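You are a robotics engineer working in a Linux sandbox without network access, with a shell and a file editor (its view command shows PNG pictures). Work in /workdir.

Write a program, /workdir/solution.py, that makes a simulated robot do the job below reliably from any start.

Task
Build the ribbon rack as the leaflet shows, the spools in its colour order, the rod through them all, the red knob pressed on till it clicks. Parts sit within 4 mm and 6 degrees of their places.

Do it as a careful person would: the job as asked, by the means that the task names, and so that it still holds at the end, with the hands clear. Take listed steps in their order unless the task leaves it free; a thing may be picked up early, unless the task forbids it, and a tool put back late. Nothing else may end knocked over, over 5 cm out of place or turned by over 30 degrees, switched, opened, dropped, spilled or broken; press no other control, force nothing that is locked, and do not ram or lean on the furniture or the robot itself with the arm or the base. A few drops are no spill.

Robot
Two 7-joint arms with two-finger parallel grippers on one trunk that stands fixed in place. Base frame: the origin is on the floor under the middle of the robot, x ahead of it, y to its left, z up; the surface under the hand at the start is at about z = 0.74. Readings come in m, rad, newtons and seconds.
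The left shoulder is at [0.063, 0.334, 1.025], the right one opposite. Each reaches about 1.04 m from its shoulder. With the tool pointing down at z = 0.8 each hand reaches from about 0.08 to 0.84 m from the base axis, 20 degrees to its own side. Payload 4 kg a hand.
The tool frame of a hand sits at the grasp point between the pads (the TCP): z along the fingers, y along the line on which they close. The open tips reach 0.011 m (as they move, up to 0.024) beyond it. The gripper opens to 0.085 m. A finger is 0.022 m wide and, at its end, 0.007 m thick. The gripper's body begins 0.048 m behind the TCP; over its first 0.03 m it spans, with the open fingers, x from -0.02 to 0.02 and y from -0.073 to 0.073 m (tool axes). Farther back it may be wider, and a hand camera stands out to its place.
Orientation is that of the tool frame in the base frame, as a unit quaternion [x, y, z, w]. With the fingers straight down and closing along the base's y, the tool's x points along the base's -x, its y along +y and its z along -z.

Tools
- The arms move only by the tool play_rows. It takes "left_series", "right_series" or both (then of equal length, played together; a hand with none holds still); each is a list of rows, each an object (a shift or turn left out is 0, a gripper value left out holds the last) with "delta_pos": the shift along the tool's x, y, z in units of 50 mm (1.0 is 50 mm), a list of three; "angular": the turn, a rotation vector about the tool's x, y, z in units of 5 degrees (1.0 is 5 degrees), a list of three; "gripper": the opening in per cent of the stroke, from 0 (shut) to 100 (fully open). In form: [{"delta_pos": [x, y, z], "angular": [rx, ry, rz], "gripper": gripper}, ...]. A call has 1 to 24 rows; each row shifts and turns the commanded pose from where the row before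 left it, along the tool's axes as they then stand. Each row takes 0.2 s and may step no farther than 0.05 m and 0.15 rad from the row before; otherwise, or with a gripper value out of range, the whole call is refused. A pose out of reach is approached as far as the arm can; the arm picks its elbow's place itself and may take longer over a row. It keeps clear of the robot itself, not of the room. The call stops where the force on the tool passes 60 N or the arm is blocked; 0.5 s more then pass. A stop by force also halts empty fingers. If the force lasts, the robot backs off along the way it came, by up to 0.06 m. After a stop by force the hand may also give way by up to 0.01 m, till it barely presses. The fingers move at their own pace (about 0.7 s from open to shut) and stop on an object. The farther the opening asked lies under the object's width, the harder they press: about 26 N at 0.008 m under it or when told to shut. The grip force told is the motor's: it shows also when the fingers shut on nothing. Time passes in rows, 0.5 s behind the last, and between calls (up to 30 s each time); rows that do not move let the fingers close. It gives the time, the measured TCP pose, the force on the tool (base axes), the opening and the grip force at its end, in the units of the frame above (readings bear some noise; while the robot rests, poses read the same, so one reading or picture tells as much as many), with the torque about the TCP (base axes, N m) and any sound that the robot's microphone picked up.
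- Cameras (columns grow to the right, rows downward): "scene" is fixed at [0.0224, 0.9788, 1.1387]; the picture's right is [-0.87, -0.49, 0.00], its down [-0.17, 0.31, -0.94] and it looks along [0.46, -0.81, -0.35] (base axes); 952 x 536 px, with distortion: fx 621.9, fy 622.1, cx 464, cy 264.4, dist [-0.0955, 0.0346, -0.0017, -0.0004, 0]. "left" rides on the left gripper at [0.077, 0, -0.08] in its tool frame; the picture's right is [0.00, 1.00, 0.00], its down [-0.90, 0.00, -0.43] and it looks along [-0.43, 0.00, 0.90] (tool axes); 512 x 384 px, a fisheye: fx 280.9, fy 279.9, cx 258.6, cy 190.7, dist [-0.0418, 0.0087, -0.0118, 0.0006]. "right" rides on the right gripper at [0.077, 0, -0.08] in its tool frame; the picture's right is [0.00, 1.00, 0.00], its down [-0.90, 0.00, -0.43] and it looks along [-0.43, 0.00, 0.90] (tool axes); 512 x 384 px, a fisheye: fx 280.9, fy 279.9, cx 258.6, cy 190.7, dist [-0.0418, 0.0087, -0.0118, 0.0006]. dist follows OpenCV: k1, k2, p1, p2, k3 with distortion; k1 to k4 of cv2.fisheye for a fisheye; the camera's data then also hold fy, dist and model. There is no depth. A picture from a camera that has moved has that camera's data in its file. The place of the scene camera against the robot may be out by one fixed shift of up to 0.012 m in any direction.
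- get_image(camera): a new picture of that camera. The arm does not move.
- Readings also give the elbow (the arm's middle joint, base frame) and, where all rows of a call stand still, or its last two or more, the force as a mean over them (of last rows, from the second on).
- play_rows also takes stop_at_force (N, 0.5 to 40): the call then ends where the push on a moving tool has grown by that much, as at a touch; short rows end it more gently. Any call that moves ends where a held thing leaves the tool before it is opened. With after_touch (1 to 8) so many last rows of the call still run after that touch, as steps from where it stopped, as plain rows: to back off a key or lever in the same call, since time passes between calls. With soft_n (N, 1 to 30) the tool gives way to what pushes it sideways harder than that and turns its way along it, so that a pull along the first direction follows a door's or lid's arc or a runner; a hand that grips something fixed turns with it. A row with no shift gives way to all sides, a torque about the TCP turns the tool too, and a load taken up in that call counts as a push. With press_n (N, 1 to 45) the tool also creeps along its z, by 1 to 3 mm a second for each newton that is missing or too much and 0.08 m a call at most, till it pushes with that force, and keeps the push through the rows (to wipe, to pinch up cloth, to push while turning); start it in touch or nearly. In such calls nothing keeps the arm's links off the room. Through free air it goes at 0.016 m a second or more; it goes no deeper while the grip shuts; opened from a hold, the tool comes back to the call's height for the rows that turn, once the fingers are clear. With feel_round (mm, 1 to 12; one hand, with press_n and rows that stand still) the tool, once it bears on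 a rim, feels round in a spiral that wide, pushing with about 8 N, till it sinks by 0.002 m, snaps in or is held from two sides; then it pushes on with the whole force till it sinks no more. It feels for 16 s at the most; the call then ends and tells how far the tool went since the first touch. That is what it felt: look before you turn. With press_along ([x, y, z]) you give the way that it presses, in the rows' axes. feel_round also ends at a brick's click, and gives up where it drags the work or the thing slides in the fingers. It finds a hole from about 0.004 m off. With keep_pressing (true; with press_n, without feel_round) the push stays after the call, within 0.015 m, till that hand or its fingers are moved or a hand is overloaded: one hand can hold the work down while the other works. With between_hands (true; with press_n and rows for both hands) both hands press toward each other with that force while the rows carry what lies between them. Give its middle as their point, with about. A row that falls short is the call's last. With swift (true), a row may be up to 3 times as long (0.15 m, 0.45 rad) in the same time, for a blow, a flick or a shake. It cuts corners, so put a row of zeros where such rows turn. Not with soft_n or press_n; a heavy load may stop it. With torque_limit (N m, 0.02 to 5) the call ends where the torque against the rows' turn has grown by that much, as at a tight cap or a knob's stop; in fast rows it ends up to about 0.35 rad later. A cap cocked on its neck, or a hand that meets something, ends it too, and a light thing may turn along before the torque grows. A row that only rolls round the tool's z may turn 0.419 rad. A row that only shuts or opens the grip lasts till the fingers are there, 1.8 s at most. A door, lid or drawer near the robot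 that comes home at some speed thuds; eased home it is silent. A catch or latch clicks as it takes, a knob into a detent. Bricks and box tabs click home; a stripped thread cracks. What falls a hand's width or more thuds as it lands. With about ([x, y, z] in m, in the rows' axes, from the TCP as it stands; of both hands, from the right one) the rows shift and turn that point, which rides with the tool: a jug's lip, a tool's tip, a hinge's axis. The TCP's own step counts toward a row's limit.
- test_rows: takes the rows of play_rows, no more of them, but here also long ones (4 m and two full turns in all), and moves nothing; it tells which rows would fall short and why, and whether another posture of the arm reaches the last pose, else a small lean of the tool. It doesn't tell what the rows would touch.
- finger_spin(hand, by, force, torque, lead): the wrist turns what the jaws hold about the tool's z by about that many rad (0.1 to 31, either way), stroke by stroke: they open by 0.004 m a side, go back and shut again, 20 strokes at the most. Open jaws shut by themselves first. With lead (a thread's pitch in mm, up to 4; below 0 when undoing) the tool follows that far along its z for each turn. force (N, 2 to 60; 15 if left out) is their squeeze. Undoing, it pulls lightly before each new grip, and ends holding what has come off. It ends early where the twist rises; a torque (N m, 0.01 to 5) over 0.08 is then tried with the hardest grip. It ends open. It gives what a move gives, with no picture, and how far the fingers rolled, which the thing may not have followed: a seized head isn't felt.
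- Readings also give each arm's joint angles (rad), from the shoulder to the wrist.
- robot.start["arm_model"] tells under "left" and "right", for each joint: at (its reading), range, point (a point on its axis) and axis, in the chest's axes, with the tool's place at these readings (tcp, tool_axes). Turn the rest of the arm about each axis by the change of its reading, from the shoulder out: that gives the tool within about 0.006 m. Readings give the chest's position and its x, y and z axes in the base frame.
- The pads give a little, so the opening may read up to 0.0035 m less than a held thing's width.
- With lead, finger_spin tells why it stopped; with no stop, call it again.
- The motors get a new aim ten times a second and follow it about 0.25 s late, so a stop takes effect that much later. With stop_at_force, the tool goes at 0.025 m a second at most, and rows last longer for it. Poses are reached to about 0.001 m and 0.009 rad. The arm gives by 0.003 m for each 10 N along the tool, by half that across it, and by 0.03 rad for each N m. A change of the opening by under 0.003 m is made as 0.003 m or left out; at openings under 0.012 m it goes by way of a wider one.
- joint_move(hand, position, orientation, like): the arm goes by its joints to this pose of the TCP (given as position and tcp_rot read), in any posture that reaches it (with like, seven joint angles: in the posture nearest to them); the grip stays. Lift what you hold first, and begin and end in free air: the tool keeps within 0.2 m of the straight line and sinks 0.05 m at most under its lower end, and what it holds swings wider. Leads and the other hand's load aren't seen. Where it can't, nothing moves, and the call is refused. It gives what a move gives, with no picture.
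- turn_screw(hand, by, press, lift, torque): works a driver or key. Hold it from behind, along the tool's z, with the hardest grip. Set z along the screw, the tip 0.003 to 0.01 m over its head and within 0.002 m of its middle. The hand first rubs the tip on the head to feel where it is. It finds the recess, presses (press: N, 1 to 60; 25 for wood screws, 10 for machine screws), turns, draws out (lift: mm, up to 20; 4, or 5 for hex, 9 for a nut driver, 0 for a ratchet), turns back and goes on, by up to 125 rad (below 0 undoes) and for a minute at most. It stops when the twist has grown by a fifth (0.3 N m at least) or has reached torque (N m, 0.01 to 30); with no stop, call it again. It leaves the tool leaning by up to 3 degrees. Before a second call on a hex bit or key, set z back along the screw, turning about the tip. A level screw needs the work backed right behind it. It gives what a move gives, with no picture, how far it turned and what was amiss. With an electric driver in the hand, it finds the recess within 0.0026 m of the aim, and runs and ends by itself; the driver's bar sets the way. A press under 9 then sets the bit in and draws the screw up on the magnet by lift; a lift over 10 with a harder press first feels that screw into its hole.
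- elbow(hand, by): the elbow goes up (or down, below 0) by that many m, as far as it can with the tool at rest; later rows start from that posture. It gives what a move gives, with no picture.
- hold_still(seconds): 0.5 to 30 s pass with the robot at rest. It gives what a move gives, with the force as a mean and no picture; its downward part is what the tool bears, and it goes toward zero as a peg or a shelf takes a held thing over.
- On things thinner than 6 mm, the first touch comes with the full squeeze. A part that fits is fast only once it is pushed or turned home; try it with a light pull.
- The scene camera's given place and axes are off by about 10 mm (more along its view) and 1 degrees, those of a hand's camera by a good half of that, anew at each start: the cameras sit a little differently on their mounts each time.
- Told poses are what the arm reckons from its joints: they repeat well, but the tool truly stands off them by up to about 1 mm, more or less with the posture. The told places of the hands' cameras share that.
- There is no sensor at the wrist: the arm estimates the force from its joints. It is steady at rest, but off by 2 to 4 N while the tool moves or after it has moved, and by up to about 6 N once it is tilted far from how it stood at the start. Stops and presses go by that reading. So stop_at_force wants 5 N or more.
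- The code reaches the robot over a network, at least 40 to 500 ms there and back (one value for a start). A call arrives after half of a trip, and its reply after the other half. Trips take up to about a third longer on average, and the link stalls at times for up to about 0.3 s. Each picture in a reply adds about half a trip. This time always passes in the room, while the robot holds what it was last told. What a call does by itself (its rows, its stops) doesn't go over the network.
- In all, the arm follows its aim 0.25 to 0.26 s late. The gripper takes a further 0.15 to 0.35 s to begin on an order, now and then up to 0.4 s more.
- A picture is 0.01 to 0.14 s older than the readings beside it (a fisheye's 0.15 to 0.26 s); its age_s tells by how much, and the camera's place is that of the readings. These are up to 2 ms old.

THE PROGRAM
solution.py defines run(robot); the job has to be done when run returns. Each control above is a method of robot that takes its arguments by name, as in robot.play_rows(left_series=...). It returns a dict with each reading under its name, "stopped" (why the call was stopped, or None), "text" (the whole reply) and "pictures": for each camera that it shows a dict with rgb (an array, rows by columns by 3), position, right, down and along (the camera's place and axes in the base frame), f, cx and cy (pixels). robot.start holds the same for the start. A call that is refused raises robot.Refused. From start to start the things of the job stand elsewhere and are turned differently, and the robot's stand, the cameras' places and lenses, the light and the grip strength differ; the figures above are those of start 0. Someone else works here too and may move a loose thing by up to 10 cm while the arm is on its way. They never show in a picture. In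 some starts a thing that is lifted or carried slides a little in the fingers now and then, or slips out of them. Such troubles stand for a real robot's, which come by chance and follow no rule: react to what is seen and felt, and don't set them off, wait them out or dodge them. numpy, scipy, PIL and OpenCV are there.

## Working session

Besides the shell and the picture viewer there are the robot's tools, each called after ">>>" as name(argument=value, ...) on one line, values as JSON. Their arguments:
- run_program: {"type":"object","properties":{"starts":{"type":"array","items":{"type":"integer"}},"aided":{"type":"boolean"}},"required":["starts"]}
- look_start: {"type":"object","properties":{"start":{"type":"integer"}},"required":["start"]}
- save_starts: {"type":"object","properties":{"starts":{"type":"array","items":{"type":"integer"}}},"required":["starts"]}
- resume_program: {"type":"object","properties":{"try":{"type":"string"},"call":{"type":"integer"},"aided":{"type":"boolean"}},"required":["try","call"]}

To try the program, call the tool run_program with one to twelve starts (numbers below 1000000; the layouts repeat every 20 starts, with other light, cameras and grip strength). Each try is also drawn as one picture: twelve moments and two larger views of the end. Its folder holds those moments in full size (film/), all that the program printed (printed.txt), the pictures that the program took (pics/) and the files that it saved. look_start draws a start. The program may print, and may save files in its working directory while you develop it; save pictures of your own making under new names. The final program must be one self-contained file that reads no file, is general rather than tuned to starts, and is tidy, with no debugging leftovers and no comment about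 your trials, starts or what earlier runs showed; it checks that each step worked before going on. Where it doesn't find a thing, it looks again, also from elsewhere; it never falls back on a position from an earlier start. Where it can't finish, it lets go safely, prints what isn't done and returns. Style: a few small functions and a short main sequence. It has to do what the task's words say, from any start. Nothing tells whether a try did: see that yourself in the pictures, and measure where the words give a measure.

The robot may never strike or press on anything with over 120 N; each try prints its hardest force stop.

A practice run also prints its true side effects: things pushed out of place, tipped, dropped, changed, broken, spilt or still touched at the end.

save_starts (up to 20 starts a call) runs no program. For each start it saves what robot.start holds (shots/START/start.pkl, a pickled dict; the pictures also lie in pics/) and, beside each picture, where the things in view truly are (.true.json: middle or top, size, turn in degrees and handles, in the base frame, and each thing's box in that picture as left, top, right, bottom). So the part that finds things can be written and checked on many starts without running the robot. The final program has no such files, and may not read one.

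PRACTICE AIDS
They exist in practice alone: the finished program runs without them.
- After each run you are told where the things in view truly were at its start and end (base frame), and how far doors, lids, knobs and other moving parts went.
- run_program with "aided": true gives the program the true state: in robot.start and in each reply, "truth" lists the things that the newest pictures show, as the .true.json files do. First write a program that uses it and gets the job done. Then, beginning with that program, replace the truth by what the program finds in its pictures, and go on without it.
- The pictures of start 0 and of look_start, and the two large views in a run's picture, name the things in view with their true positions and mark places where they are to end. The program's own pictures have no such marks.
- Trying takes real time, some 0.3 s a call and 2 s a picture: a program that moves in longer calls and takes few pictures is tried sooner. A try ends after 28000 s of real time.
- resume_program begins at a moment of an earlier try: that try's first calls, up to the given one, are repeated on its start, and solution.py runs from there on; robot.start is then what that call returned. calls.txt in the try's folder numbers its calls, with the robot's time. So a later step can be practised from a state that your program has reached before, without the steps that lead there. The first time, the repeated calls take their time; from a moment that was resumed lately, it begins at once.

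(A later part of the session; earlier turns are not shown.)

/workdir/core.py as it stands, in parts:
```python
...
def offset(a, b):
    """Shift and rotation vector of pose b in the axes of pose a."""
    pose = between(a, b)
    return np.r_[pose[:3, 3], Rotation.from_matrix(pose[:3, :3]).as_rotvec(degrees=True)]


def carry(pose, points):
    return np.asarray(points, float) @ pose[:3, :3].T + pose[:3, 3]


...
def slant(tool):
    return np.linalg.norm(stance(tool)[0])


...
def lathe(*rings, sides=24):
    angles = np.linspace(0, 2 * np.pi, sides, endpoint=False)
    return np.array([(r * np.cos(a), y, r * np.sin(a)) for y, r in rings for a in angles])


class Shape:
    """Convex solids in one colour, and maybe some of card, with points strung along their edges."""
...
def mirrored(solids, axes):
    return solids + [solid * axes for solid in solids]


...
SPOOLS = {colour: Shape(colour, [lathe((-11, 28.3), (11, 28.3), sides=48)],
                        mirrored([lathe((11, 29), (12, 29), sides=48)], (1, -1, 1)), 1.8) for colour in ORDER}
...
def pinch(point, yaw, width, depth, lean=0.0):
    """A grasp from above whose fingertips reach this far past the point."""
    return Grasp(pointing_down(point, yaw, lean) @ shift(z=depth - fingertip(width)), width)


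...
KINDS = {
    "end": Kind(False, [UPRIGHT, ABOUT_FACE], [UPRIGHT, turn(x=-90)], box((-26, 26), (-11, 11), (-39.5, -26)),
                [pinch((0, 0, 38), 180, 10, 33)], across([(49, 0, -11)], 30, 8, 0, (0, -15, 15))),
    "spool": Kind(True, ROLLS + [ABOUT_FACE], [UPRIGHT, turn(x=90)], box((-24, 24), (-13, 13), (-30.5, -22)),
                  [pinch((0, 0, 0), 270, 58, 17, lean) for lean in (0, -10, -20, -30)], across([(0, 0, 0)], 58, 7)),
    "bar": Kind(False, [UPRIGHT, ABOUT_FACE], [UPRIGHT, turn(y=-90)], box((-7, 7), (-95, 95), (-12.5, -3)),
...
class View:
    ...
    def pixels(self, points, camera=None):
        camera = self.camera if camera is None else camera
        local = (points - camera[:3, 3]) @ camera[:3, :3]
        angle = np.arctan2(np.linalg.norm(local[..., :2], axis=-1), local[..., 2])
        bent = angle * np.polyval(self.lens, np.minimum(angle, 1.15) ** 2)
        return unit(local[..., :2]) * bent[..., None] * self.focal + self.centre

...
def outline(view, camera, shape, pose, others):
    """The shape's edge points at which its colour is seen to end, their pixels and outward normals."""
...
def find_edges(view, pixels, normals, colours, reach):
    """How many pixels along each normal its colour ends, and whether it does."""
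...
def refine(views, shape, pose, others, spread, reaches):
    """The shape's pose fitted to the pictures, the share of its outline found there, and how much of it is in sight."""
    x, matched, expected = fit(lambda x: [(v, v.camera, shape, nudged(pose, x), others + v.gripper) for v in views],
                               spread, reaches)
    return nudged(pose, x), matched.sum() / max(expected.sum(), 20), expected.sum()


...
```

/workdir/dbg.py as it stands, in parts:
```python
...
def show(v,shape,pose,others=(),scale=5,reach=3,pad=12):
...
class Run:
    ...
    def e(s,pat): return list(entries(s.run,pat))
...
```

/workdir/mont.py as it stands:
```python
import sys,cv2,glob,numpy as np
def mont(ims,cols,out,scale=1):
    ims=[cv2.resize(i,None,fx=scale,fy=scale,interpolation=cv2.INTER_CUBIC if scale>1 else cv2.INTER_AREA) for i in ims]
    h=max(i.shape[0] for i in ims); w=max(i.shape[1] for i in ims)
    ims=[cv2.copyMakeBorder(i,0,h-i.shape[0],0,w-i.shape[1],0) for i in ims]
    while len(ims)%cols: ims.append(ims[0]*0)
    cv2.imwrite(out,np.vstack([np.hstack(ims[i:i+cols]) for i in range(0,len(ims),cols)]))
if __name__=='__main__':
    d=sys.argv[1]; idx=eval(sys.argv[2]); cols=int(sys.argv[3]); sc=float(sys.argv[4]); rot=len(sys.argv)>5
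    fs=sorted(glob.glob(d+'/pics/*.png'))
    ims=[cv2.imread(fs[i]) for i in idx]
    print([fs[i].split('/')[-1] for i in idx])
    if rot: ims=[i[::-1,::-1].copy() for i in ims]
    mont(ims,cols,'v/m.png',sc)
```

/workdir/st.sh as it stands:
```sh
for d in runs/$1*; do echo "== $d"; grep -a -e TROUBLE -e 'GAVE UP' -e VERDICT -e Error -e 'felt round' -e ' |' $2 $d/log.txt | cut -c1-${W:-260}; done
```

```bash
cd /workdir; W=300 sh st.sh 016; grep -a -v -e '  cand' -e '  check' -e 'stored?' -e identify -e ' base ' -e ' pick ' runs/016_start12/log.txt | cut -c1-170
```

```text
== runs/016_start12
#66 p21 felt round right end [3.5 3.3 6.28 0.02 -1.9 -0.15]
#66 p21 TROUBLE fit_part right end it did not go in |rack end [488, 42, 784] y-80.0 t4
#94 p27 felt round right end [3.38 -0.62 4.87 -0.09 -0.22 0.13]
#217 p56 felt round yellow spool [1.77 1.61 0.14 0.73 -0.15 -0.28]
#264 p68 TROUBLE fit_part blue spool it has shifted in the fingers |blue spool [477, 96, 854] y-10.0 t91
#308 p76 felt round blue spool [0.49 -0.14 -0.29 0.42 -0.44 0.21]
#340 p84 TROUBLE? doubt
#347 p87 TROUBLE? moved near bar |
#407 p102 felt round near bar [2.12 -3.61 -2.02 -0.17 -0.26 0.71]
#532 p128 TROUBLE? doubt
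#543 p133 VERDICT   799.60 ['snap507'] rac:1.5 gui:1.5 rac:0.9 gui:1.3 pin:2.0 ora:1.9 yel:1.6 gre:0.5 blu:1.9 pur:1.5 spo:1.2 red:1.4 |
#14 p5 calib right [2.16 3.25 -0.6 0.71 0.23 0.51] [188 156 189 178 230 160] [1 1 31 0 0 0] <471.2 134.5 754.0 h9.81>{ribbon ra [472, 133, 754] y-80.0 t0}
#27 p11 calib left [-2.3 -0.42 -21.15 0.3 0.33 -0.44] [115 158 221 212 223 158] [1 0 1 0 0 0] <471.4 133.1 754.0 h9.77>{ribbon ra [472, 133, 754] y-80.0 t0}
#37 p15 grasp right end -12.86 left True 16 [0 0 -0] 179.47 [-0 0 29.05]
#44 p17 gripped left 10.00 [0.41 -0.54 -0.35 0.12 0.11 -0]
#47 p18    hang right end 0 0 [117] [129] [1.86 0.82 -1.7 -0.01 -1.31 0.34]
#51 p20 measure right end [-0.71 -0.24 -0.09 0.08 1.15 -0.2] [-0.44 0.86 -0.1] [133 127 73 230] [140 136 100 230] [-1.03 0.54 -2.48 -0.08 -0.16 0.14]
#65 p21 down right end [0.04 -0.09 15.03 -0.17 -0.05 0.08]
#66 p21 felt round right end [3.5 3.3 6.28 0.02 -1.9 -0.15]
#66 p21 TROUBLE fit_part right end it did not go in |rack end [488, 42, 784] y-80.0 t4
#74 p24    hang right end 0 0 [91] [102] [2.2 0.22 -2.17 0.01 -4.09 -0.07]
#78 p26 measure right end [-0.99 -0.14 2.69 0.16 -2.18 0.36] [-0.42 0.04 0.08] [104 134 92 230] [109 148 96 230] [0.79 0.55 -1.83 -0.25 -6.43 0.42]
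#93 p27 down right end [-0.44 -0.31 5.66 -0.25 0.26 -0.35]
#94 p27 felt round right end [3.38 -0.62 4.87 -0.09 -0.22 0.13]
#101 p29 grasp left end -14.34 left True 16 [0 0 -0] 178.88 [-0 0 29.05]
#110 p31 gripped left 10.00 [-0.63 -0.01 -0.45 -0.12 -0.23 0.41]
#113 p32    hang left end 0 0 [95] [99] [4.47 0.57 -2.38 0.06 -1.34 0.08]
#117 p34 measure left end [-1.18 0.05 1.31 0.28 1.33 -0.19] [0.64 0.93 -0.18] [124 136 67 194 33 50] [136 142 68 197 39 65] [-3.22 0.45 -0.83 -0.34 -0.01 -0.11]
#129 p35 down left end [0.12 0.15 1.37 0.01 0.16 0.04]
#142 p40 grasp pink spool -9.70 right True 16 [-0 -0 0] -75.48 [0 0 1.86]
#149 p42 gripped right 57.60 [0.52 0.34 0.46 0.03 0.4 -0.23]
#152 p43    hang pink spool 0 0 [91] [147] [-0.11 -0.27 0.22 0 -0.56 0.16]
#152 p43    hang pink spool 0 -10 [90] [144] [-0.07 -0.29 0.16 0 9.39 0.1]
#152 p43    hang pink spool 0 10 [88] [144] [-0.15 -0.29 0.27 0 -10.5 0.12]
#152 p43    hang pink spool 10 0 [40] [138] [-2.31 -0.23 -2.07 0.01 -4.05 0.38]
#152 p43    hang pink spool 10 -10 [49] [153] [-4.42 -0.3 10.44 0.02 -5.46 -0.11]
#152 p43    hang pink spool 10 10 [86] [142] [1.46 -0.28 -9.38 0.02 -10.31 0.14]
#152 p43    hang pink spool 20 0 [64] [156] [-5.28 -0.34 5.43 0.03 -11.68 0.19]
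#152 p43    hang pink spool 20 -10 [62] [155] [-6.5 -0.5 3.17 0.05 -3.41 0.08]
#152 p43    hang pink spool 20 10 [63] [158] [-3.55 -0.37 7.63 0.03 -20.45 0.35]
#152 p43    hang pink spool 28 0 [12] [140] [-3.48 -0.03 -4.29 0 -1.94 -0.02]
#152 p43    hang pink spool 28 -10 [0] [165] [0 0 0 0 0 0]
#152 p43    hang pink spool 28 10 [9] [113] [-2.63 0.03 -3.14 -0 -2.01 0]
#154 p44 measure pink spool [-0.4 -0.02 0.06 -0 0.15 0.08] [-0.25 1.35 -0.11] [89 38 35 27] [148 41 90 40] [0.31 0.48 -0.54 0.45 -0.01 0.18]
#163 p44 down pink spool [0.27 1.1 -0.12 0.34 -0.23 0.15]
#169 p46 grasp orange spool -9.86 right True 16 [-0 -0 0] -75.88 [0 0 1.86]
#176 p48 gripped right 57.60 [0.68 0.07 0.06 -0.34 0.12 0.27]
#179 p49    hang orange spool 0 0 [90] [139] [-0.46 -0.56 0.21 0.01 0.51 0.21]
#179 p49    hang orange spool 0 -10 [92] [140] [-0.4 -0.54 0.15 0.01 10.4 0.25]
#179 p49    hang orange spool 0 10 [90] [139] [-0.55 -0.57 0.31 0.01 -9.38 0.18]
#179 p49    hang orange spool 10 0 [90] [139] [-0.72 -0.55 -9.62 0.03 0.62 0.18]
#179 p49    hang orange spool 10 -10 [55] [151] [-4.83 -0.34 10.36 0.02 -4.39 -0.25]
#179 p49    hang orange spool 10 10 [91] [141] [0.9 -0.57 -9.4 0.03 -9.24 0.14]
#179 p49    hang orange spool 20 0 [63] [157] [-4.98 -0.42 4.55 0.04 -11.31 0.48]
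#179 p49    hang orange spool 20 -10 [63] [150] [-6.49 -0.55 2.58 0.05 -2.86 0.26]
#179 p49    hang orange spool 20 10 [7] [85] [4.1 -0.28 -0.35 0.03 4.02 -0.08]
#179 p49    hang orange spool 28 0 [10] [141] [2.88 -0.55 -3.13 0.07 6.83 -0.36]
#179 p49    hang orange spool 28 -10 [3] [153] [4.45 0.01 1.74 -0 7.22 -0.04]
#179 p49    hang orange spool 28 10 [8] [87] [1.47 0 0.56 -0 1.92 -0]
#181 p50 measure orange spool [0.05 0.12 -0.15 -0 0.06 0.1] [2.73 -1.96 0.51] [90 46 40 3] [142 60 64 39] [0.43 0.34 -0.36 -0.47 -0.02 0.35]
#190 p50 down orange spool [0.48 -0.12 -0.59 0.29 -0.12 0.29]
#197 p52 grasp yellow spool -9.04 right True 16 [-0 -0 0] -75.62 [0 0 1.86]
#206 p54 gripped right 57.60 [-0.35 -0.22 -0.14 -0.36 0.28 -0.08]
#209 p55    hang yellow spool 0 0 [81] [155] [2.03 -0.27 -2.39 0 -1.69 0.09]
#209 p55    hang yellow spool 0 -10 [87] [159] [2.81 -0.4 -3.46 0 7.64 -0.05]
#209 p55    hang yellow spool 0 10 [86] [158] [2.14 -0.35 -2.56 0.01 -11.73 -0.02]
#209 p55    hang yellow spool 10 0 [40] [136] [-1.75 -0.33 -1.97 0.02 -4.16 0.43]
#209 p55    hang yellow spool 10 -10 [57] [152] [-4.9 -0.4 11.53 0.02 -4.26 -0.12]
#209 p55    hang yellow spool 10 10 [75] [151] [2.4 -0.39 -10.31 0.02 -10.4 -0.01]
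#209 p55    hang yellow spool 20 0 [67] [156] [-4.28 -0.56 5.05 0.05 -11.66 0.16]
#209 p55    hang yellow spool 20 -10 [65] [154] [-6.48 -0.65 3.65 0.06 -2.72 0.06]
#209 p55    hang yellow spool 20 10 [14] [101] [3.23 -0.17 -1.74 0.02 4.77 0.02]
#209 p55    hang yellow spool 28 0 [13] [119] [-0.22 0.04 -9.54 -0 10.75 0.23]
#209 p55    hang yellow spool 28 -10 [1] [142] [4.24 0.04 1.62 -0 6.1 -0.1]
#209 p55    hang yellow spool 28 10 [2] [77] [1.06 -0.04 0.41 0.01 1.44 0.04]
#211 p56 measure yellow spool [-2.09 0.18 3.02 0 1.48 0.11] [0.43 -2.74 0.21] [88 118 32 15] [151 119 53 20] [0.21 -0.59 -0.39 0.88 -0 0.06]
#216 p56 down yellow spool [-1.05 -0.29 14.24 0.34 -0.03 0.14]
#217 p56 felt round yellow spool [1.77 1.61 0.14 0.73 -0.15 -0.28]
#223 p58 grasp green spool -9.04 right True 16 [0.77 0.2 -0] -75.72 [0 0 1.86]
#232 p60 gripped right 57.60 [1.12 -0.5 0.42 -0.12 0.33 -1.48]
#235 p61    hang green spool 0 0 [90] [131] [-2.98 -0.11 2.19 -0 -0.41 -0.11]
#235 p61    hang green spool 0 -10 [90] [130] [-2.89 -0.11 2.11 0 9.45 -0.12]
#235 p61    hang green spool 0 10 [90] [129] [-3.15 -0.15 2.39 -0 -10.18 -0.11]
#235 p61    hang green spool 10 0 [41] [133] [-4.04 -0.09 -2.72 0.01 -3.66 0.12]
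#235 p61    hang green spool 10 -10 [45] [140] [-6.2 -0.14 0.93 0 3.29 0.16]
#235 p61    hang green spool 10 10 [89] [130] [-1.47 -0.13 -7.34 0.01 -10.14 -0.09]
#235 p61    hang green spool 20 0 [15] [168] [2.54 -0.48 -1.85 0.04 -3.12 -0.21]
#235 p61    hang green spool 20 -10 [29] [172] [1.56 -0.31 -3.78 0.03 -4.14 -0.17]
#235 p61    hang green spool 20 10 [18] [102] [3.75 -0.12 -2.74 0.01 5.95 -0.02]
#235 p61    hang green spool 28 0 [6] [140] [3.11 0.02 1.23 -0 4.76 -0.05]
#235 p61    hang green spool 28 -10 [4] [151] [4.6 -0 1.8 0 7.26 -0]
#235 p61    hang green spool 28 10 [8] [86] [1.54 0 0.6 -0 2 0]
#237 p62 measure green spool [-0.32 0.01 0.15 -0 -0.07 -0.11] [0.91 3.77 0.08] [93 107 0 25] [131 107 0 40] [0.15 3.47 1.63 0.25 -0.01 -0.22]
#246 p62 down green spool [0.39 0.35 -0.8 0.29 -0.29 0.23]
#252 p64 grasp blue spool -9.04 right True 16 [0 0 -0] 103.62 [0 0 1.86]
#259 p66 gripped right 57.60 [-0.25 -0.55 -0.04 0.31 -0.54 -0.19]
#262 p67    hang blue spool 0 0 [68] [143] [2.16 -0.27 -0.03 0 1 0.05]
#262 p67    hang blue spool 0 -10 [68] [143] [2.25 -0.26 -0.16 0 10.88 0.06]
#262 p67    hang blue spool 0 10 [68] [142] [2.05 -0.28 0.11 0 -8.86 0.02]
#262 p67    hang blue spool 10 0 [47] [152] [-0.79 -0.11 1.14 0 -4.32 0.56]
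#262 p67    hang blue spool 10 -10 [50] [154] [-1.9 -0.22 0.41 0.01 5.16 0.39]
#262 p67    hang blue spool 10 10 [69] [142] [3.31 -0.29 -9.46 0.01 -8.62 -0.01]
#262 p67    hang blue spool 20 0 [66] [162] [-3.04 -0.37 6.22 0.03 -10.46 0.29]
#262 p67    hang blue spool 20 -10 [63] [156] [-4.01 -0.44 3.79 0.04 -2.36 0.13]
#262 p67    hang blue spool 20 10 [9] [107] [3.85 -0.34 1.02 0.03 3.15 -0.11]
#262 p67    hang blue spool 28 0 [64] [165] [-3.05 -0.26 -0.37 0.03 -9.6 0.49]
#262 p67    hang blue spool 28 -10 [66] [164] [-6.13 -0.29 -2.1 0.03 -0.88 0.37]
#262 p67    hang blue spool 28 10 [6] [81] [1.37 -0 0.53 -0 1.9 0.01]
#264 p68 measure blue spool [0.73 0.22 -0.65 -0 -0.19 0.1] [1.21 0.24 0.03] [60 111 0 0] [146 112 0 0] [0.07 -2.58 -0.32 -1.2 -0.01 0.09]
#264 p68 TROUBLE fit_part blue spool it has shifted in the fingers |blue spool [477, 96, 854] y-10.0 t91
#281 p72 grasp blue spool -11.64 right True 16 [-0.1 -0 0] -89.99 [0 0 1.86]
#293 p74 gripped right 57.20 [-0.19 0.16 -0.57 -0.32 0.26 -0.29]
#296 p75    hang blue spool 0 0 [82] [133] [-1.14 0.11 1.72 -0 -0.09 0.39]
#296 p75    hang blue spool 0 -10 [80] [140] [-1.09 0.12 1.59 -0 9.91 0.41]
#296 p75    hang blue spool 0 10 [82] [131] [-1.34 0.1 1.94 0 -9.85 0.38]
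#296 p75    hang blue spool 10 0 [47] [126] [-3.24 0 -0.25 0 -4 0.37]
#296 p75    hang blue spool 10 -10 [50] [137] [-4.64 -0.13 0.52 0.01 4.61 0.22]
#296 p75    hang blue spool 10 10 [81] [129] [0.04 0.08 -7.55 -0 -9.59 0.37]
#296 p75    hang blue spool 20 0 [68] [156] [-5.53 -0.11 7.4 0.01 -12.24 0.29]
#296 p75    hang blue spool 20 -10 [58] [162] [-6.59 -0.1 5.13 0.01 -4.15 0.1]
#296 p75    hang blue spool 20 10 [10] [114] [1.65 -0.06 1.77 0.01 0.57 -0.02]
#296 p75    hang blue spool 28 0 [15] [130] [-2.48 0.33 -3.71 -0.04 -1.92 0.1]
#296 p75    hang blue spool 28 -10 [41] [156] [-3.76 -0.17 -4.45 0.03 -5.88 -0.14]
#296 p75    hang blue spool 28 10 [5] [86] [2.04 0 0.76 -0 2.71 -0]
#298 p76 measure blue spool [0.26 -0.34 0.05 0.01 -0.04 0.04] [0.44 0.09 -0.16] [70 112 0 0] [142 112 0 0] [0.26 1.37 2.73 -0.38 0.03 0.41]
#307 p76 down blue spool [0.68 -0.1 14.52 0.29 -0.1 0.21]
#308 p76 felt round blue spool [0.49 -0.14 -0.29 0.42 -0.44 0.21]
#314 p78 grasp purple spool -9.01 right True 16 [-0 -0 0] -74.76 [0 0 1.86]
#321 p80 gripped right 57.60 [-0.12 -0.05 0.56 -0.07 -0.1 -0.6]
#324 p81    hang purple spool 0 0 [90] [146] [-0.46 -0.17 0.1 0 0.49 0.29]
#324 p81    hang purple spool 0 -10 [88] [145] [-0.42 -0.16 0.05 0 10.43 0.33]
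#324 p81    hang purple spool 0 10 [92] [146] [-0.5 -0.18 0.18 0.01 -9.48 0.29]
#324 p81    hang purple spool 10 0 [88] [144] [-0.75 -0.17 -9.66 0.01 0.63 0.35]
#324 p81    hang purple spool 10 -10 [47] [150] [-0.07 -0.07 5.71 0.01 -7.29 -0.5]
#324 p81    hang purple spool 10 10 [88] [146] [0.92 -0.19 -9.46 0.01 -9.3 0.31]
#324 p81    hang purple spool 20 0 [20] [170] [3.79 -0.04 -3.79 0 -3.82 -0.34]
#324 p81    hang purple spool 20 -10 [52] [151] [-6.47 -0.42 2.4 0.03 -2.61 0.26]
#324 p81    hang purple spool 20 10 [10] [105] [2.32 0.12 0.43 -0.01 3.02 0.04]
#324 p81    hang purple spool 28 0 [2] [135] [1.62 0.19 2.24 -0.02 -0 0.18]
#324 p81    hang purple spool 28 -10 [3] [148] [4.49 -0.01 1.73 0 7.03 0.02]
#324 p81    hang purple spool 28 10 [9] [93] [0.54 0.18 -1.01 -0.02 1.56 0.11]
#326 p82 measure purple spool [0.14 -0.18 0.25 0.01 -0.16 0.1] [0.45 2.03 0.03] [90 96 37 0] [147 96 48 0] [0.36 0.35 -0.24 -0.36 0.02 0.39]
#332 p82 down purple spool [0.66 -0.13 -0.7 -0.14 -0.13 -0.22]
#340 p84 TROUBLE? doubt
#347 p87 TROUBLE? moved near bar |
#347 p87 grasp far bar -6.25 left True 16 [-0 0 0] -90.70 [0 16 20.99]
#356 p89 gripped left 4.80 [0.07 0.09 -1.31 -0 -0.16 -0.54]
#359 p90    hang far bar 0 0 [149] [207] [-0.2 0.2 -3.26 0.1 0.02 0.18]
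#359 p90    hang far bar 0 -10 [106] [158] [1.74 0.41 -0.18 -0.04 4.5 0.46]
#359 p90    hang far bar 0 10 [237] [269] [0.75 0.25 0.09 -0.04 -3.2 -0.02]
#363 p92 measure far bar [-0.99 0.19 1.28 0.06 -6.25 0.36] [-0.27 2.09 -0.49] [120 112 146 2 25 26 14 37] [161 133 152 6 31 54 16 61] [-0.35 0.07 1.31 -0.55 0.01 0.34]
#370 p92 down far bar [0.56 -0.28 -0.09 0.21 -0.14 0.11]
#383 p97 grasp near bar 4.24 left True 16 [0.33 10.19 -0] -90.73 [0 16 20.99]
#390 p99 gripped left 5.20 [-0.18 0.54 -0.1 0.2 -0.25 0.13]
#393 p100    hang near bar 0 0 [149] [204] [-0.04 0.33 0.63 -0.07 -1.25 0.19]
#393 p100    hang near bar 0 -10 [142] [194] [-0.03 0.31 -0.15 -0.04 5.8 0.3]
#393 p100    hang near bar 0 10 [250] [273] [1.16 0.46 3.27 -0.12 -4.73 -0.08]
#397 p102 measure near bar [-0.48 -0.21 6.89 -0.13 -5.44 0.35] [0.58 1.82 -0.36] [141 183 94 136 6 35 11 31] [190 194 94 136 8 44 20 48] [-0.25 -0.33 9.94 0.18 0.26 0.25]
#406 p102 down near bar [0.51 -0.55 10.65 -0.09 -0.18 -0.18]
#407 p102 felt round near bar [2.12 -3.61 -2.02 -0.17 -0.26 0.71]
#415 p104 grasp rod 32.26 left True 16 [-20 0.26 0] -90.76 [0 117.62 12.7]
#425 p106 gripped left 26.00 [0.21 -0.19 0.03 -0.09 -0.28 -0.15]
#428 p107    hang rod 0 0 [19] [33] [-0.73 0.09 -0.42 -0.01 0.04 -0.22]
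#428 p107    hang rod 0 -10 [11] [100] [1.44 0.09 0.37 0.01 1.24 0.75]
#428 p107    hang rod 0 10 [9] [10] [-2.22 -0.05 -1.52 0 -1.04 -0.01]
#428 p107    hang rod 10 0 [24] [39] [-4.43 0.1 -2.58 -0.02 -1.78 -0.23]
#428 p107    hang rod 10 -10 [10] [94] [-2.17 -0.04 -1.56 0.01 -2.35 0.77]
#428 p107    hang rod 10 10 [8] [15] [-5.57 0.06 -3.61 -0.01 -4.27 0]
#428 p107    hang rod 20 0 [17] [89] [-6.18 0.16 -4.03 -0.03 -7.36 -0.32]
#428 p107    hang rod 20 -10 [12] [86] [-4.85 0.15 -3.13 -0.01 -5.56 0.66]
#428 p107    hang rod 20 10 [7] [40] [-7.72 -0.02 -4.81 0.03 -8.73 0.74]
#428 p107    hang rod 28 0 [16] [81] [-0.33 -0.11 -1.15 0.01 -3.98 -0.23]
#428 p107    hang rod 28 -10 [14] [95] [0.04 0.08 0.16 -0.02 0.78 -0.26]
#428 p107    hang rod 28 10 [2] [113] [0.24 -0.08 0.42 0.02 0.48 0.03]
#434 p110 measure rod [4.93 0.37 -8.13 -0.03 1.74 0.13] [0.09 0.98 -0.07] [53 78 195 0 8 27 0 41 8 5 49 58] [55 94 196 0 8 27 41 55 39 18 76 80] [-0.7 -0.68 -0.77 0.04 0.
#439 p111 rod False [-0.61 203.95 -0.08 -0.26 0.03 0.06]
#441 p112 rod False [1.35 179.13 -0.56 -0.17 0.1 -0.19]
#443 p113 rod False [1.13 150.32 0.54 -0.17 0.1 -0.16]
#445 p114 rod False [0.93 120.3 -0.06 -0.17 0.1 -0.16]
#447 p115 rod False [0.77 89.96 -0.28 -0.26 0.03 -0.14]
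#449 p116 rod False [0.74 60.19 0.34 -0.42 0.05 -0.19]
#451 p117 rod False [0.69 34.67 0.49 -0.34 0.14 -0.15]
#453 p118 rod False [1.05 13.54 0.04 -0.17 0.1 -0.2]
#455 p119 rod False [0.6 0.7 0.48 -0.24 0.19 -0.16]
#467 p123 bore 12.00 0.48 <332.1 -158.7 765.0 h13.43>{red end k [332, -158, 765] y85.0 t90} [-0.23 0.97 0]
#467 p123 grasp knob 0.81 right True 16 [4.81 1.38 -0] -73.98 [-0 -4.66 18.94]
#475 p125 gripped right 26.00 [-0.4 -0.25 -0.39 -0.16 0.12 -0.73]
#478 p126    hang knob 0 0 [47] [48] [-0.62 0.01 0.74 -0 2.16 0.01]
#485 p126 gripped left 25.20 [-0.67 -0.51 0.36 0.16 0.07 -0.03]
#486 p127 measure knob [-0.67 -0.02 0.43 0 0.63 0.08] [-1 0.9 0.07] [49 4 47 0] [49 5 56 0] [0.01 0.31 1.03 -2.79 -0.01 0.09]
#508 p127 pressed True 16.55 [1.27 0.07 -0.53 -1.14 0.15 -0.62] <497.2 24.0 783.0 h11.36>{red end k [497, 24, 784] y-87.0 t87}
#510 p127    pull 14.42 -0.89 0.30
#512 p127    pull 12.59 -1.66 -0.60
#514 p127    pull 9.15 -2.20 -0.90
#516 p127    pull 4.77 -1.97 -1.00
#518 p127    pull 1.18 -1.99 -1.00
#520 p127    pull -3.80 -2.26 -1.30
#522 p127    pull -7.77 -2.03 -1.10
#532 p128 TROUBLE? doubt
#543 p133 VERDICT   799.60 ['snap507'] rac:1.5 gui:1.5 rac:0.9 gui:1.3 pin:2.0 ora:1.9 yel:1.6 gre:0.5 blu:1.9 pur:1.5 spo:1.2 red:1.4 |
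```

View /workdir/runs/016_start12/film.png

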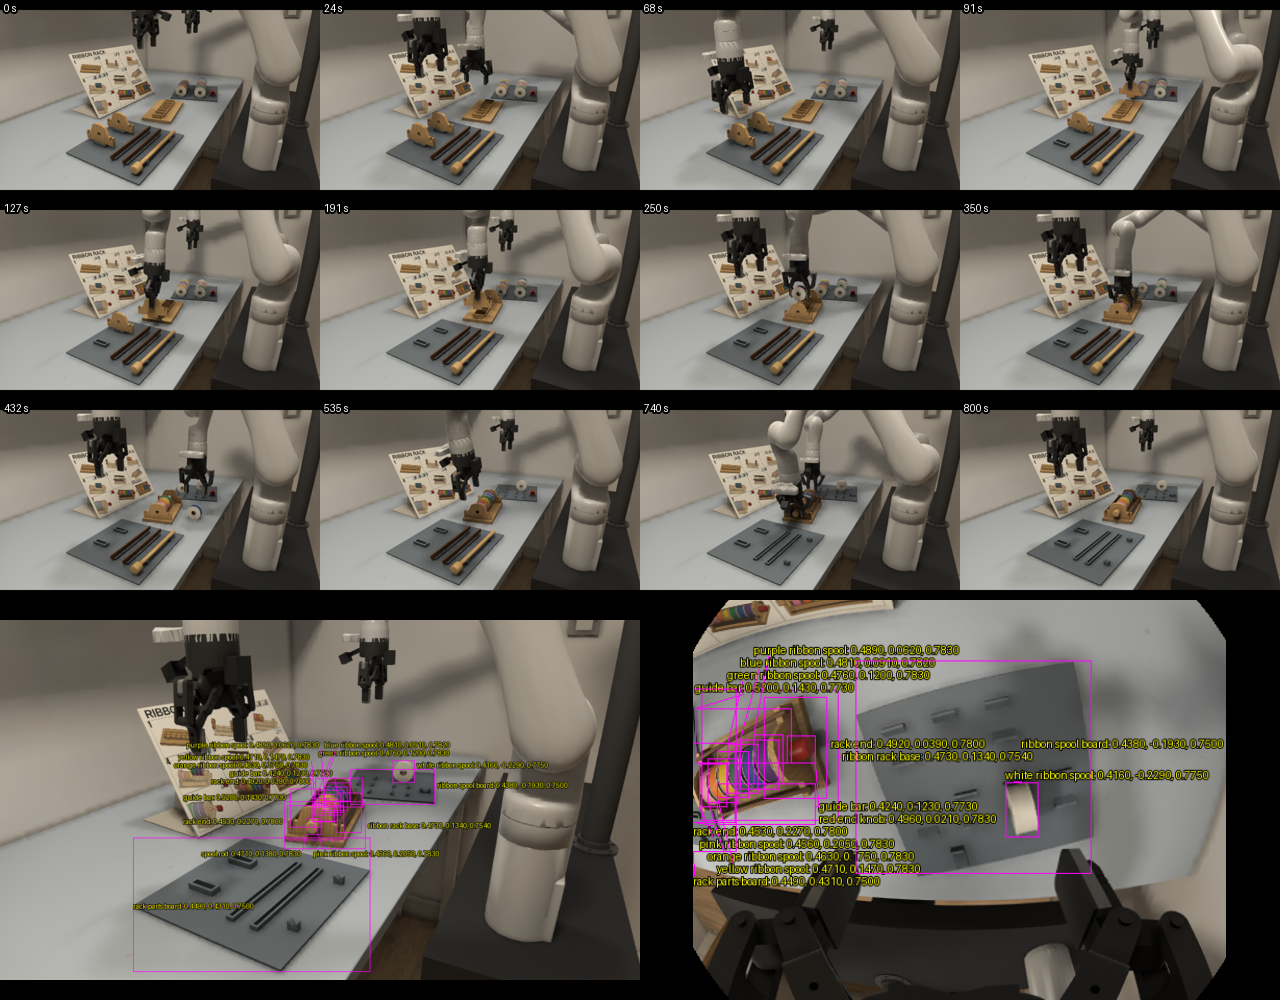

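```bash
cd /workdir && grep -a -e 'calib' -e 'measure.*end' -e 'measure.*pink' -e 'measure.*orange' runs/012_start12/log.txt | cut -c1-150; grep -a -e ' base ' runs/016_start12/log.txt | head -12 | cut -c1-120; cat > t11.py <<'E'
from dbg import *
R=Run('016_start12'); ims=[]
g=np.linalg.inv(KINDS['spool'].holds[0].pose)
for i,c in ((44,'pink'),(56,'yellow'),(68,'blue')):
    v=R.v(i); ims.append(cv2.resize(show(v,SPOOLS[c],v.tool@g,[],3),(430,430)))
mont(ims,3,'v/m.png',1)
E
python t11.py
```

```text
#14 p5 calib right [2.3 3 -0.14 0.76 0.04 0.52] [189 157 220 175 228 135] [0 0 0 1 2 24] <471.7 135.0 754.0 h9.66>{ribbon ra [472, 133, 754] y-80.0 t0
#27 p12 calib left [-3.69 -0.58 -21.15 0.26 0.51 -0.53] [115 159 221 208 223 157] [1 0 0 0 0 0] <471.6 133.7 754.0 h9.94>{ribbon ra [472, 133, 754] y-
#47 p17 measure right end [2.93 -0.12 -2.46 -0 0.18 0.38] [-1.03 -0.08 -0.25] [130 112 73 229] [142 125 103 230] <448.6 282.0 827.2 h9.37>{rack end [4
#86 p23 measure left end [2.54 -0.19 -0.81 0.04 0.05 0.42] [-0.02 -0.06 -0.4] [124 114 67 34 194 47] [151 133 67 42 196 65] <447.4 282.3 825.7 h9.34>{
#130 p28 measure pink spool [-1.1 -0.45 2.19 0.01 0.68 0.23] [-0.83 2.91 0.02] [96 49 95 22] [147 50 108 40] <457.8 204.2 852.8 h9.59>{pink ribb [458,
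#142 p30 measure pink spool [0.6 0.21 -0.05 -0.01 -0.1 0.12] [-1.54 -2.19 0.21] [93 27 81 31] [148 49 111 40] <458.1 208.3 853.3 h9.78>{pink ribb [459
#165 p34 measure orange spool [-0.5 -0.6 0.99 0.02 0.35 0.05] [1.32 2.3 -0.2] [93 57 73 7] [145 69 86 39] <461.4 175.8 852.8 h10.09>{orange ri [462, 1
#31 p12 base 1.00 189 [0.15 0.13 0.21] <471.6 133.2 754.0 h9.98>{ribbon ra [472, 133, 754] y-80.0 t0}
#55 p21 base 0.98 212 [-1.08 -1.49 0] <470.3 132.4 754.0 h9.88>{ribbon ra [472, 133, 754] y-80.0 t0}
#70 p22 base 0.98 189 [-1.08 6.36 -0.12] <468.2 138.5 754.0 h9.76>{ribbon ra [469, 136, 754] y-80.0 t0}
#72 p23 base 1.00 189 [0.12 -1.99 -0.25] <468.6 136.6 754.0 h9.51>{ribbon ra [469, 136, 754] y-80.0 t0}
#82 p27 base 0.88 208 [-0.12 -1.28 0.08] <468.3 135.3 754.0 h9.67>{ribbon ra [469, 136, 754] y-80.0 t0}
#99 p28 base 0.99 143 [0.27 0.24 1.56] <468.5 135.6 754.0 h11.23>{ribbon ra [469, 135, 754] y-79.0 t0}
#101 p29 base 1.00 137 [-0.47 -0 -0.02] <468.0 135.5 754.0 h11.21>{ribbon ra [469, 135, 754] y-79.0 t0}
#121 p35 base 0.99 168 [-0.4 -0.95 0.07] <468.5 135.4 754.0 h11.09>{ribbon ra [469, 135, 754] y-79.0 t0}
#133 p36 base 1.00 130 [-0.35 0.29 0.32] <468.1 135.6 754.0 h11.41>{ribbon ra [468, 135, 754] y-79.0 t0}
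#136 p37 base 1.00 128 [-0.08 -0.01 -0.3] <468.0 135.6 754.0 h11.11>{ribbon ra [468, 135, 754] y-79.0 t0}
#168 p45 base 1.00 127 [-1.08 -0 -0.12] <466.9 135.4 754.0 h11.00>{ribbon ra [468, 135, 754] y-79.0 t0}
#169 p46 base 1.00 128 [0.62 -0.01 0.13] <467.6 135.5 754.0 h11.13>{ribbon ra [468, 135, 754] y-79.0 t0}
```

View /workdir/v/m.png

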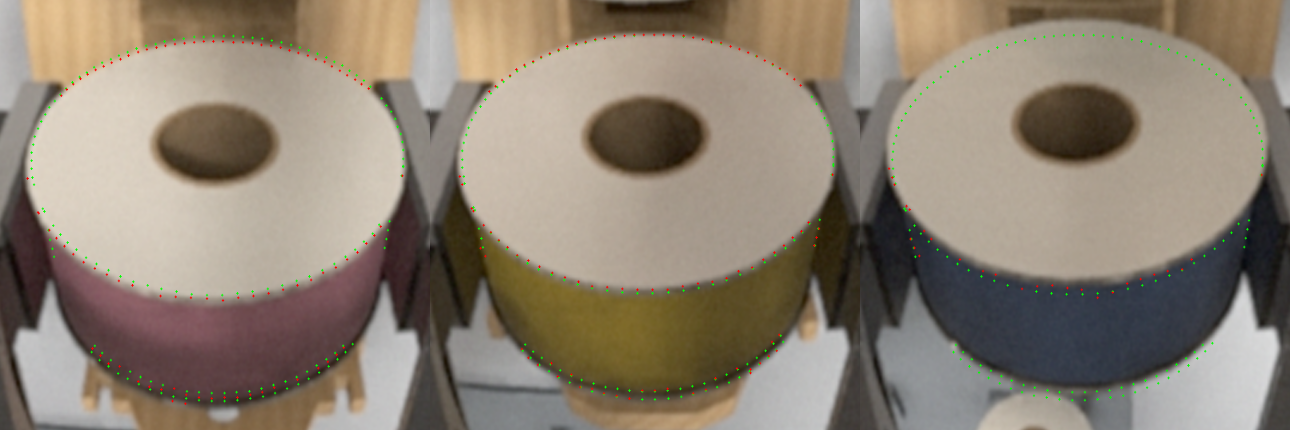

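```bash
cd /workdir && grep -a -e 'pick green' -e 'pick blue' -e 'identify green' -e 'identify blue' runs/016_start12/log.txt | cut -c1-150;  cat > t11.py <<'E'
from dbg import *
R=Run('016_start12'); ims=[]
for i,p,l in [e for e in R.e('pick green')[:2]+R.e('pick blue')[:2]]:
    v=R.v(i); c=l.split()[3]; ims.append(cv2.resize(show(v,SPOOLS[c],p,[],4,pad=25),(330,330)))
mont(ims,4,'v/m.png',1)
E
python t11.py
```

```text
#142 p40 identify green spool 0.85 <387.2 -111.8 776.7 h14.28>{green rib [387, -113, 775] y-166.0 t90} [-0.25 0.97 0.01]
#142 p40 identify blue spool 0.85 <430.9 -286.6 777.2 h-165.88>{blue ribb [431, -287, 775] y-166.0 t90} [0.24 -0.97 -0]
#225 p59 pick green spool 0.87 112 [1.15 -0.24 0 0.19] <388.3 -111.7 776.7 h14.47>{green rib [388, -113, 775] y-166.0 t90}
#227 p60 pick green spool 0.67 138 [-0.65 1.08 -0.02 -1.65] <387.4 -110.9 776.7 h12.81>{green rib [388, -113, 775] y-166.0 t90}
#254 p65 pick blue spool 0.92 119 [-0.8 -1.58 0 0.24] <431.1 -284.8 775.0 h-166.14>{blue ribb [432, -287, 775] y-166.0 t90}
#256 p66 pick blue spool 0.87 126 [-0.03 0.92 0 0.08] <431.3 -285.7 775.0 h-166.06>{blue ribb [432, -287, 775] y-166.0 t90}
#281 p72 identify blue spool 0.89 <328.7 137.1 771.2 h0.01>{blue ribb [328, 137, 769] y0.0 t90} [-0 1 -0]
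#285 p73 pick blue spool 0.92 113 [-1.54 2.26 0 -0.17] <327.1 139.3 771.2 h-0.16>{blue ribb [328, 137, 769] y0.0 t90}
#287 p74 pick blue spool 0.87 135 [1.4 0.16 -0 0.02] <328.5 139.5 771.2 h-0.13>{blue ribb [328, 137, 769] y0.0 t90}
```

View /workdir/v/m.png

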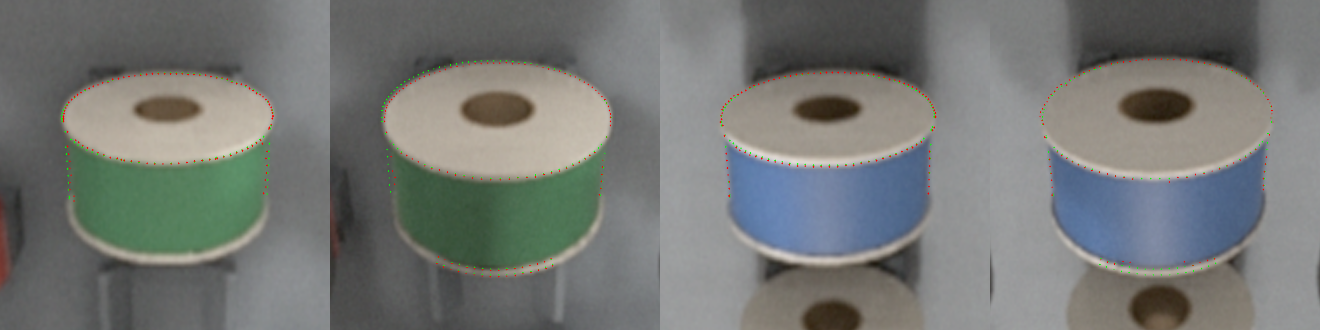

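```bash
cd /workdir && cat > t13.py <<'E'
from dbg import *
import core
from multiprocessing import Pool
D=[]
for run in ('016_start12','012_start9','012_start11','012_start13','012_start17'):
    R=Run(run)
    for c in ('pink','yellow','green','purple'):
        e=R.e('pick '+c)
        if len(e)>1:
            i,p,l=e[1]; p[2,3]=775; D.append((c,R.v(i),p,0))
        e=R.e('measure '+c)
        if e:
            v=R.v(e[0][0]); g=pinch((0,0,0),270,58,17 if run[:3]=='016' else 12).pose
            if slant(v.tool)<4: D.append((c,v,v.tool@np.linalg.inv(g),1))
def ev(a):
    R_,h,t,r=a; out=[[],[]]
    for c,v,p,k in D:
        S=Shape(c,[lathe((-(h-t),r),(h-t,r),sides=48)],mirrored([lathe((h-t,R_),(h,R_),sides=48)],(1,-1,1)),1.8)
        q,share,n=refine([v],S,p,[],(3,3,3,3,.1,2),(8,4,2,2))
        P,px,nn,cs=outline(v,v.camera,S,q,v.gripper); w,g=find_edges(v,px,nn,cs,3)
        out[k].append([share,n,np.sqrt(np.mean(w[g]**2)),*offset(p,q)[[1,2,3]]])
    return '%s pick %s sd %s | hand %s sd %s'%(a,np.mean(out[0],0),np.std(out[0],0)[3:],np.mean(out[1],0),np.std(out[1],0)[3:])
if __name__=='__main__':
    import sys
    with Pool(2) as P: print('\n'.join(' '.join(x.split()) for x in P.map(ev,eval(sys.argv[1]))))
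E
export OMP_NUM_THREADS=1 OPENBLAS_NUM_THREADS=1; python t13.py "[(29,12,1,28.3),(29,12,1.5,27),(29,12,2,27),(29,12,1.5,27.5),(29,12,2,27.5),(29.3,12,1.5,27.3),(29.3,12,2,27.3),(29.3,12.3,2,27.3),(29,12,2.5,27),(29,11.5,1.5,27)]"
```

```text
(29, 12, 1, 28.3) pick [ 0.95 124.8 0.39 0.2 0.69 0.27] sd [0.29 0.27 0.19] | hand [ 0.65 146.85 0.71 0.06 0.05 0.1 ] sd [1.07 1.03 0.54]
(29, 12, 1.5, 27) pick [ 0.74 170.4 0.91 0.68 1.46 -0.52] sd [0.31 0.31 0.2 ] | hand [ 0.52 150.55 0.95 0.47 0.47 -0.6 ] sd [0.97 1.03 0.5 ]
(29, 12, 2, 27) pick [ 0.74 170.7 0.79 0.98 1.73 -1.15] sd [0.27 0.32 0.23] | hand [ 0.51 149.15 0.74 0.33 0.03 -0.84] sd [0.84 0.88 0.48]
(29, 12, 1.5, 27.5) pick [ 0.83 166.65 0.67 0.75 1.6 -0.56] sd [0.32 0.25 0.2 ] | hand [ 0.55 149.75 0.81 0.57 0.62 -0.68] sd [0.93 1.01 0.56]
(29, 12, 2, 27.5) pick [ 0.8 166.5 0.79 1.06 1.92 -1.2 ] sd [0.32 0.27 0.2 ] | hand [ 0.53 148.1 0.82 0.45 0.22 -0.93] sd [0.88 0.91 0.52]
(29.3, 12, 1.5, 27.3) pick [ 0.76 170.55 0.89 0.26 0.62 -0.66] sd [0.29 0.37 0.23] | hand [ 0.52 148.9 0.92 -0.02 -0.18 -0.71] sd [1.06 1.09 0.58]
(29.3, 12, 2, 27.3) pick [ 0.74 170.55 0.8 0.57 0.9 -1.27] sd [0.26 0.38 0.24] | hand [ 0.51 148.05 0.76 -0.27 -0.78 -0.88] sd [0.86 0.93 0.5 ]
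(29.3, 12.3, 2, 27.3) pick [ 0.73 170.2 0.81 -0.17 -0.06 -0.99] sd [0.29 0.3 0.2 ] | hand [ 0.52 148.9 0.86 -0.44 -0.59 -0.95] sd [1.05 1.31 0.79]
(29, 12, 2.5, 27) pick [ 0.69 169.85 0.84 1.11 1.63 -1.66] sd [0.25 0.54 0.23] | hand [ 0.51 147.8 0.74 0.32 -0.21 -1.18] sd [0.84 0.97 0.57]
(29, 11.5, 1.5, 27) pick [ 0.7 171.05 0.91 1.88 2.95 -0.95] sd [0.37 0.55 0.25] | hand [ 0.51 149. 0.84 1. 0.48 -0.63] sd [0.98 1.1 0.49]
```

```bash
cd /workdir && cat > t11.py <<'E'
from dbg import *
R=Run('016_start12'); ims=[]
g=np.linalg.inv(KINDS['spool'].holds[0].pose)
for i,c in ((56,'yellow'),(68,'blue')):
    v=R.v(i); q,s,n=refine([v],SPOOLS[c],v.tool@g,[],(3,3,3,3,.1,2),(12,8,4,2,2)); print(s,n,offset(v.tool@g,q))
    ims.append(cv2.resize(show(v,SPOOLS[c],q,[],4),(640,640)))
    u=v.pixels(carry(q,(0,12,0))).astype(int); print(v.hsv[u[1],u[0]+60:u[0]+92:3].T); print(v.hsv[u[1]-56:u[1]-36:2,u[0]-30].T)
mont(ims,2,'v/m.png',1)
E
python t11.py
```

```text
0.5894039735099338 151 [-0.22  0.63  0.44 -0.91  0.18 -0.11]
[[ 31.09  31.29  34.41  32.79  33.14  32.57  33.11  30.69  29.26  26.94  25.06]
 [  0.22   0.21   0.22   0.21   0.21   0.21   0.19   0.16   0.14   0.13   0.1 ]
 [147.72 147.92 146.52 150.43 150.71 150.17 120.38  86.89  88.72  89.55  87.31]]
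[[ 24.02  27.85  32.22  31.49  31.62  31.    30.13  30.69  30.89  32.07]
 [  0.57   0.29   0.33   0.54   0.58   0.58   0.58   0.58   0.56   0.55]
 [156.38 163.47 123.2   90.24  90.13  93.12  96.35  98.63 103.44 110.2 ]]
0.38 150 [-0.05  2.63  0.44  1.11 -0.22 -0.21]
[[ 33.19  34.67  32.38  33.68  33.64  34.13  33.16  32.47  31.86  33.06  29.08]
 [  0.22   0.22   0.22   0.22   0.23   0.22   0.21   0.19   0.16   0.15   0.18]
 [147.84 146.91 146.58 148.   147.16 146.89 127.2   80.24  79.96  82.96  53.45]]
[[ 30.82  30.73  31.71  31.56  31.16  31.07  31.64  30.66  30.9   31.29]
 [  0.53   0.53   0.52   0.5    0.5    0.52   0.52   0.52   0.5    0.5 ]
 [105.99 109.14 112.33 117.93 118.32 113.48 109.04 108.17 112.97 110.63]]
```

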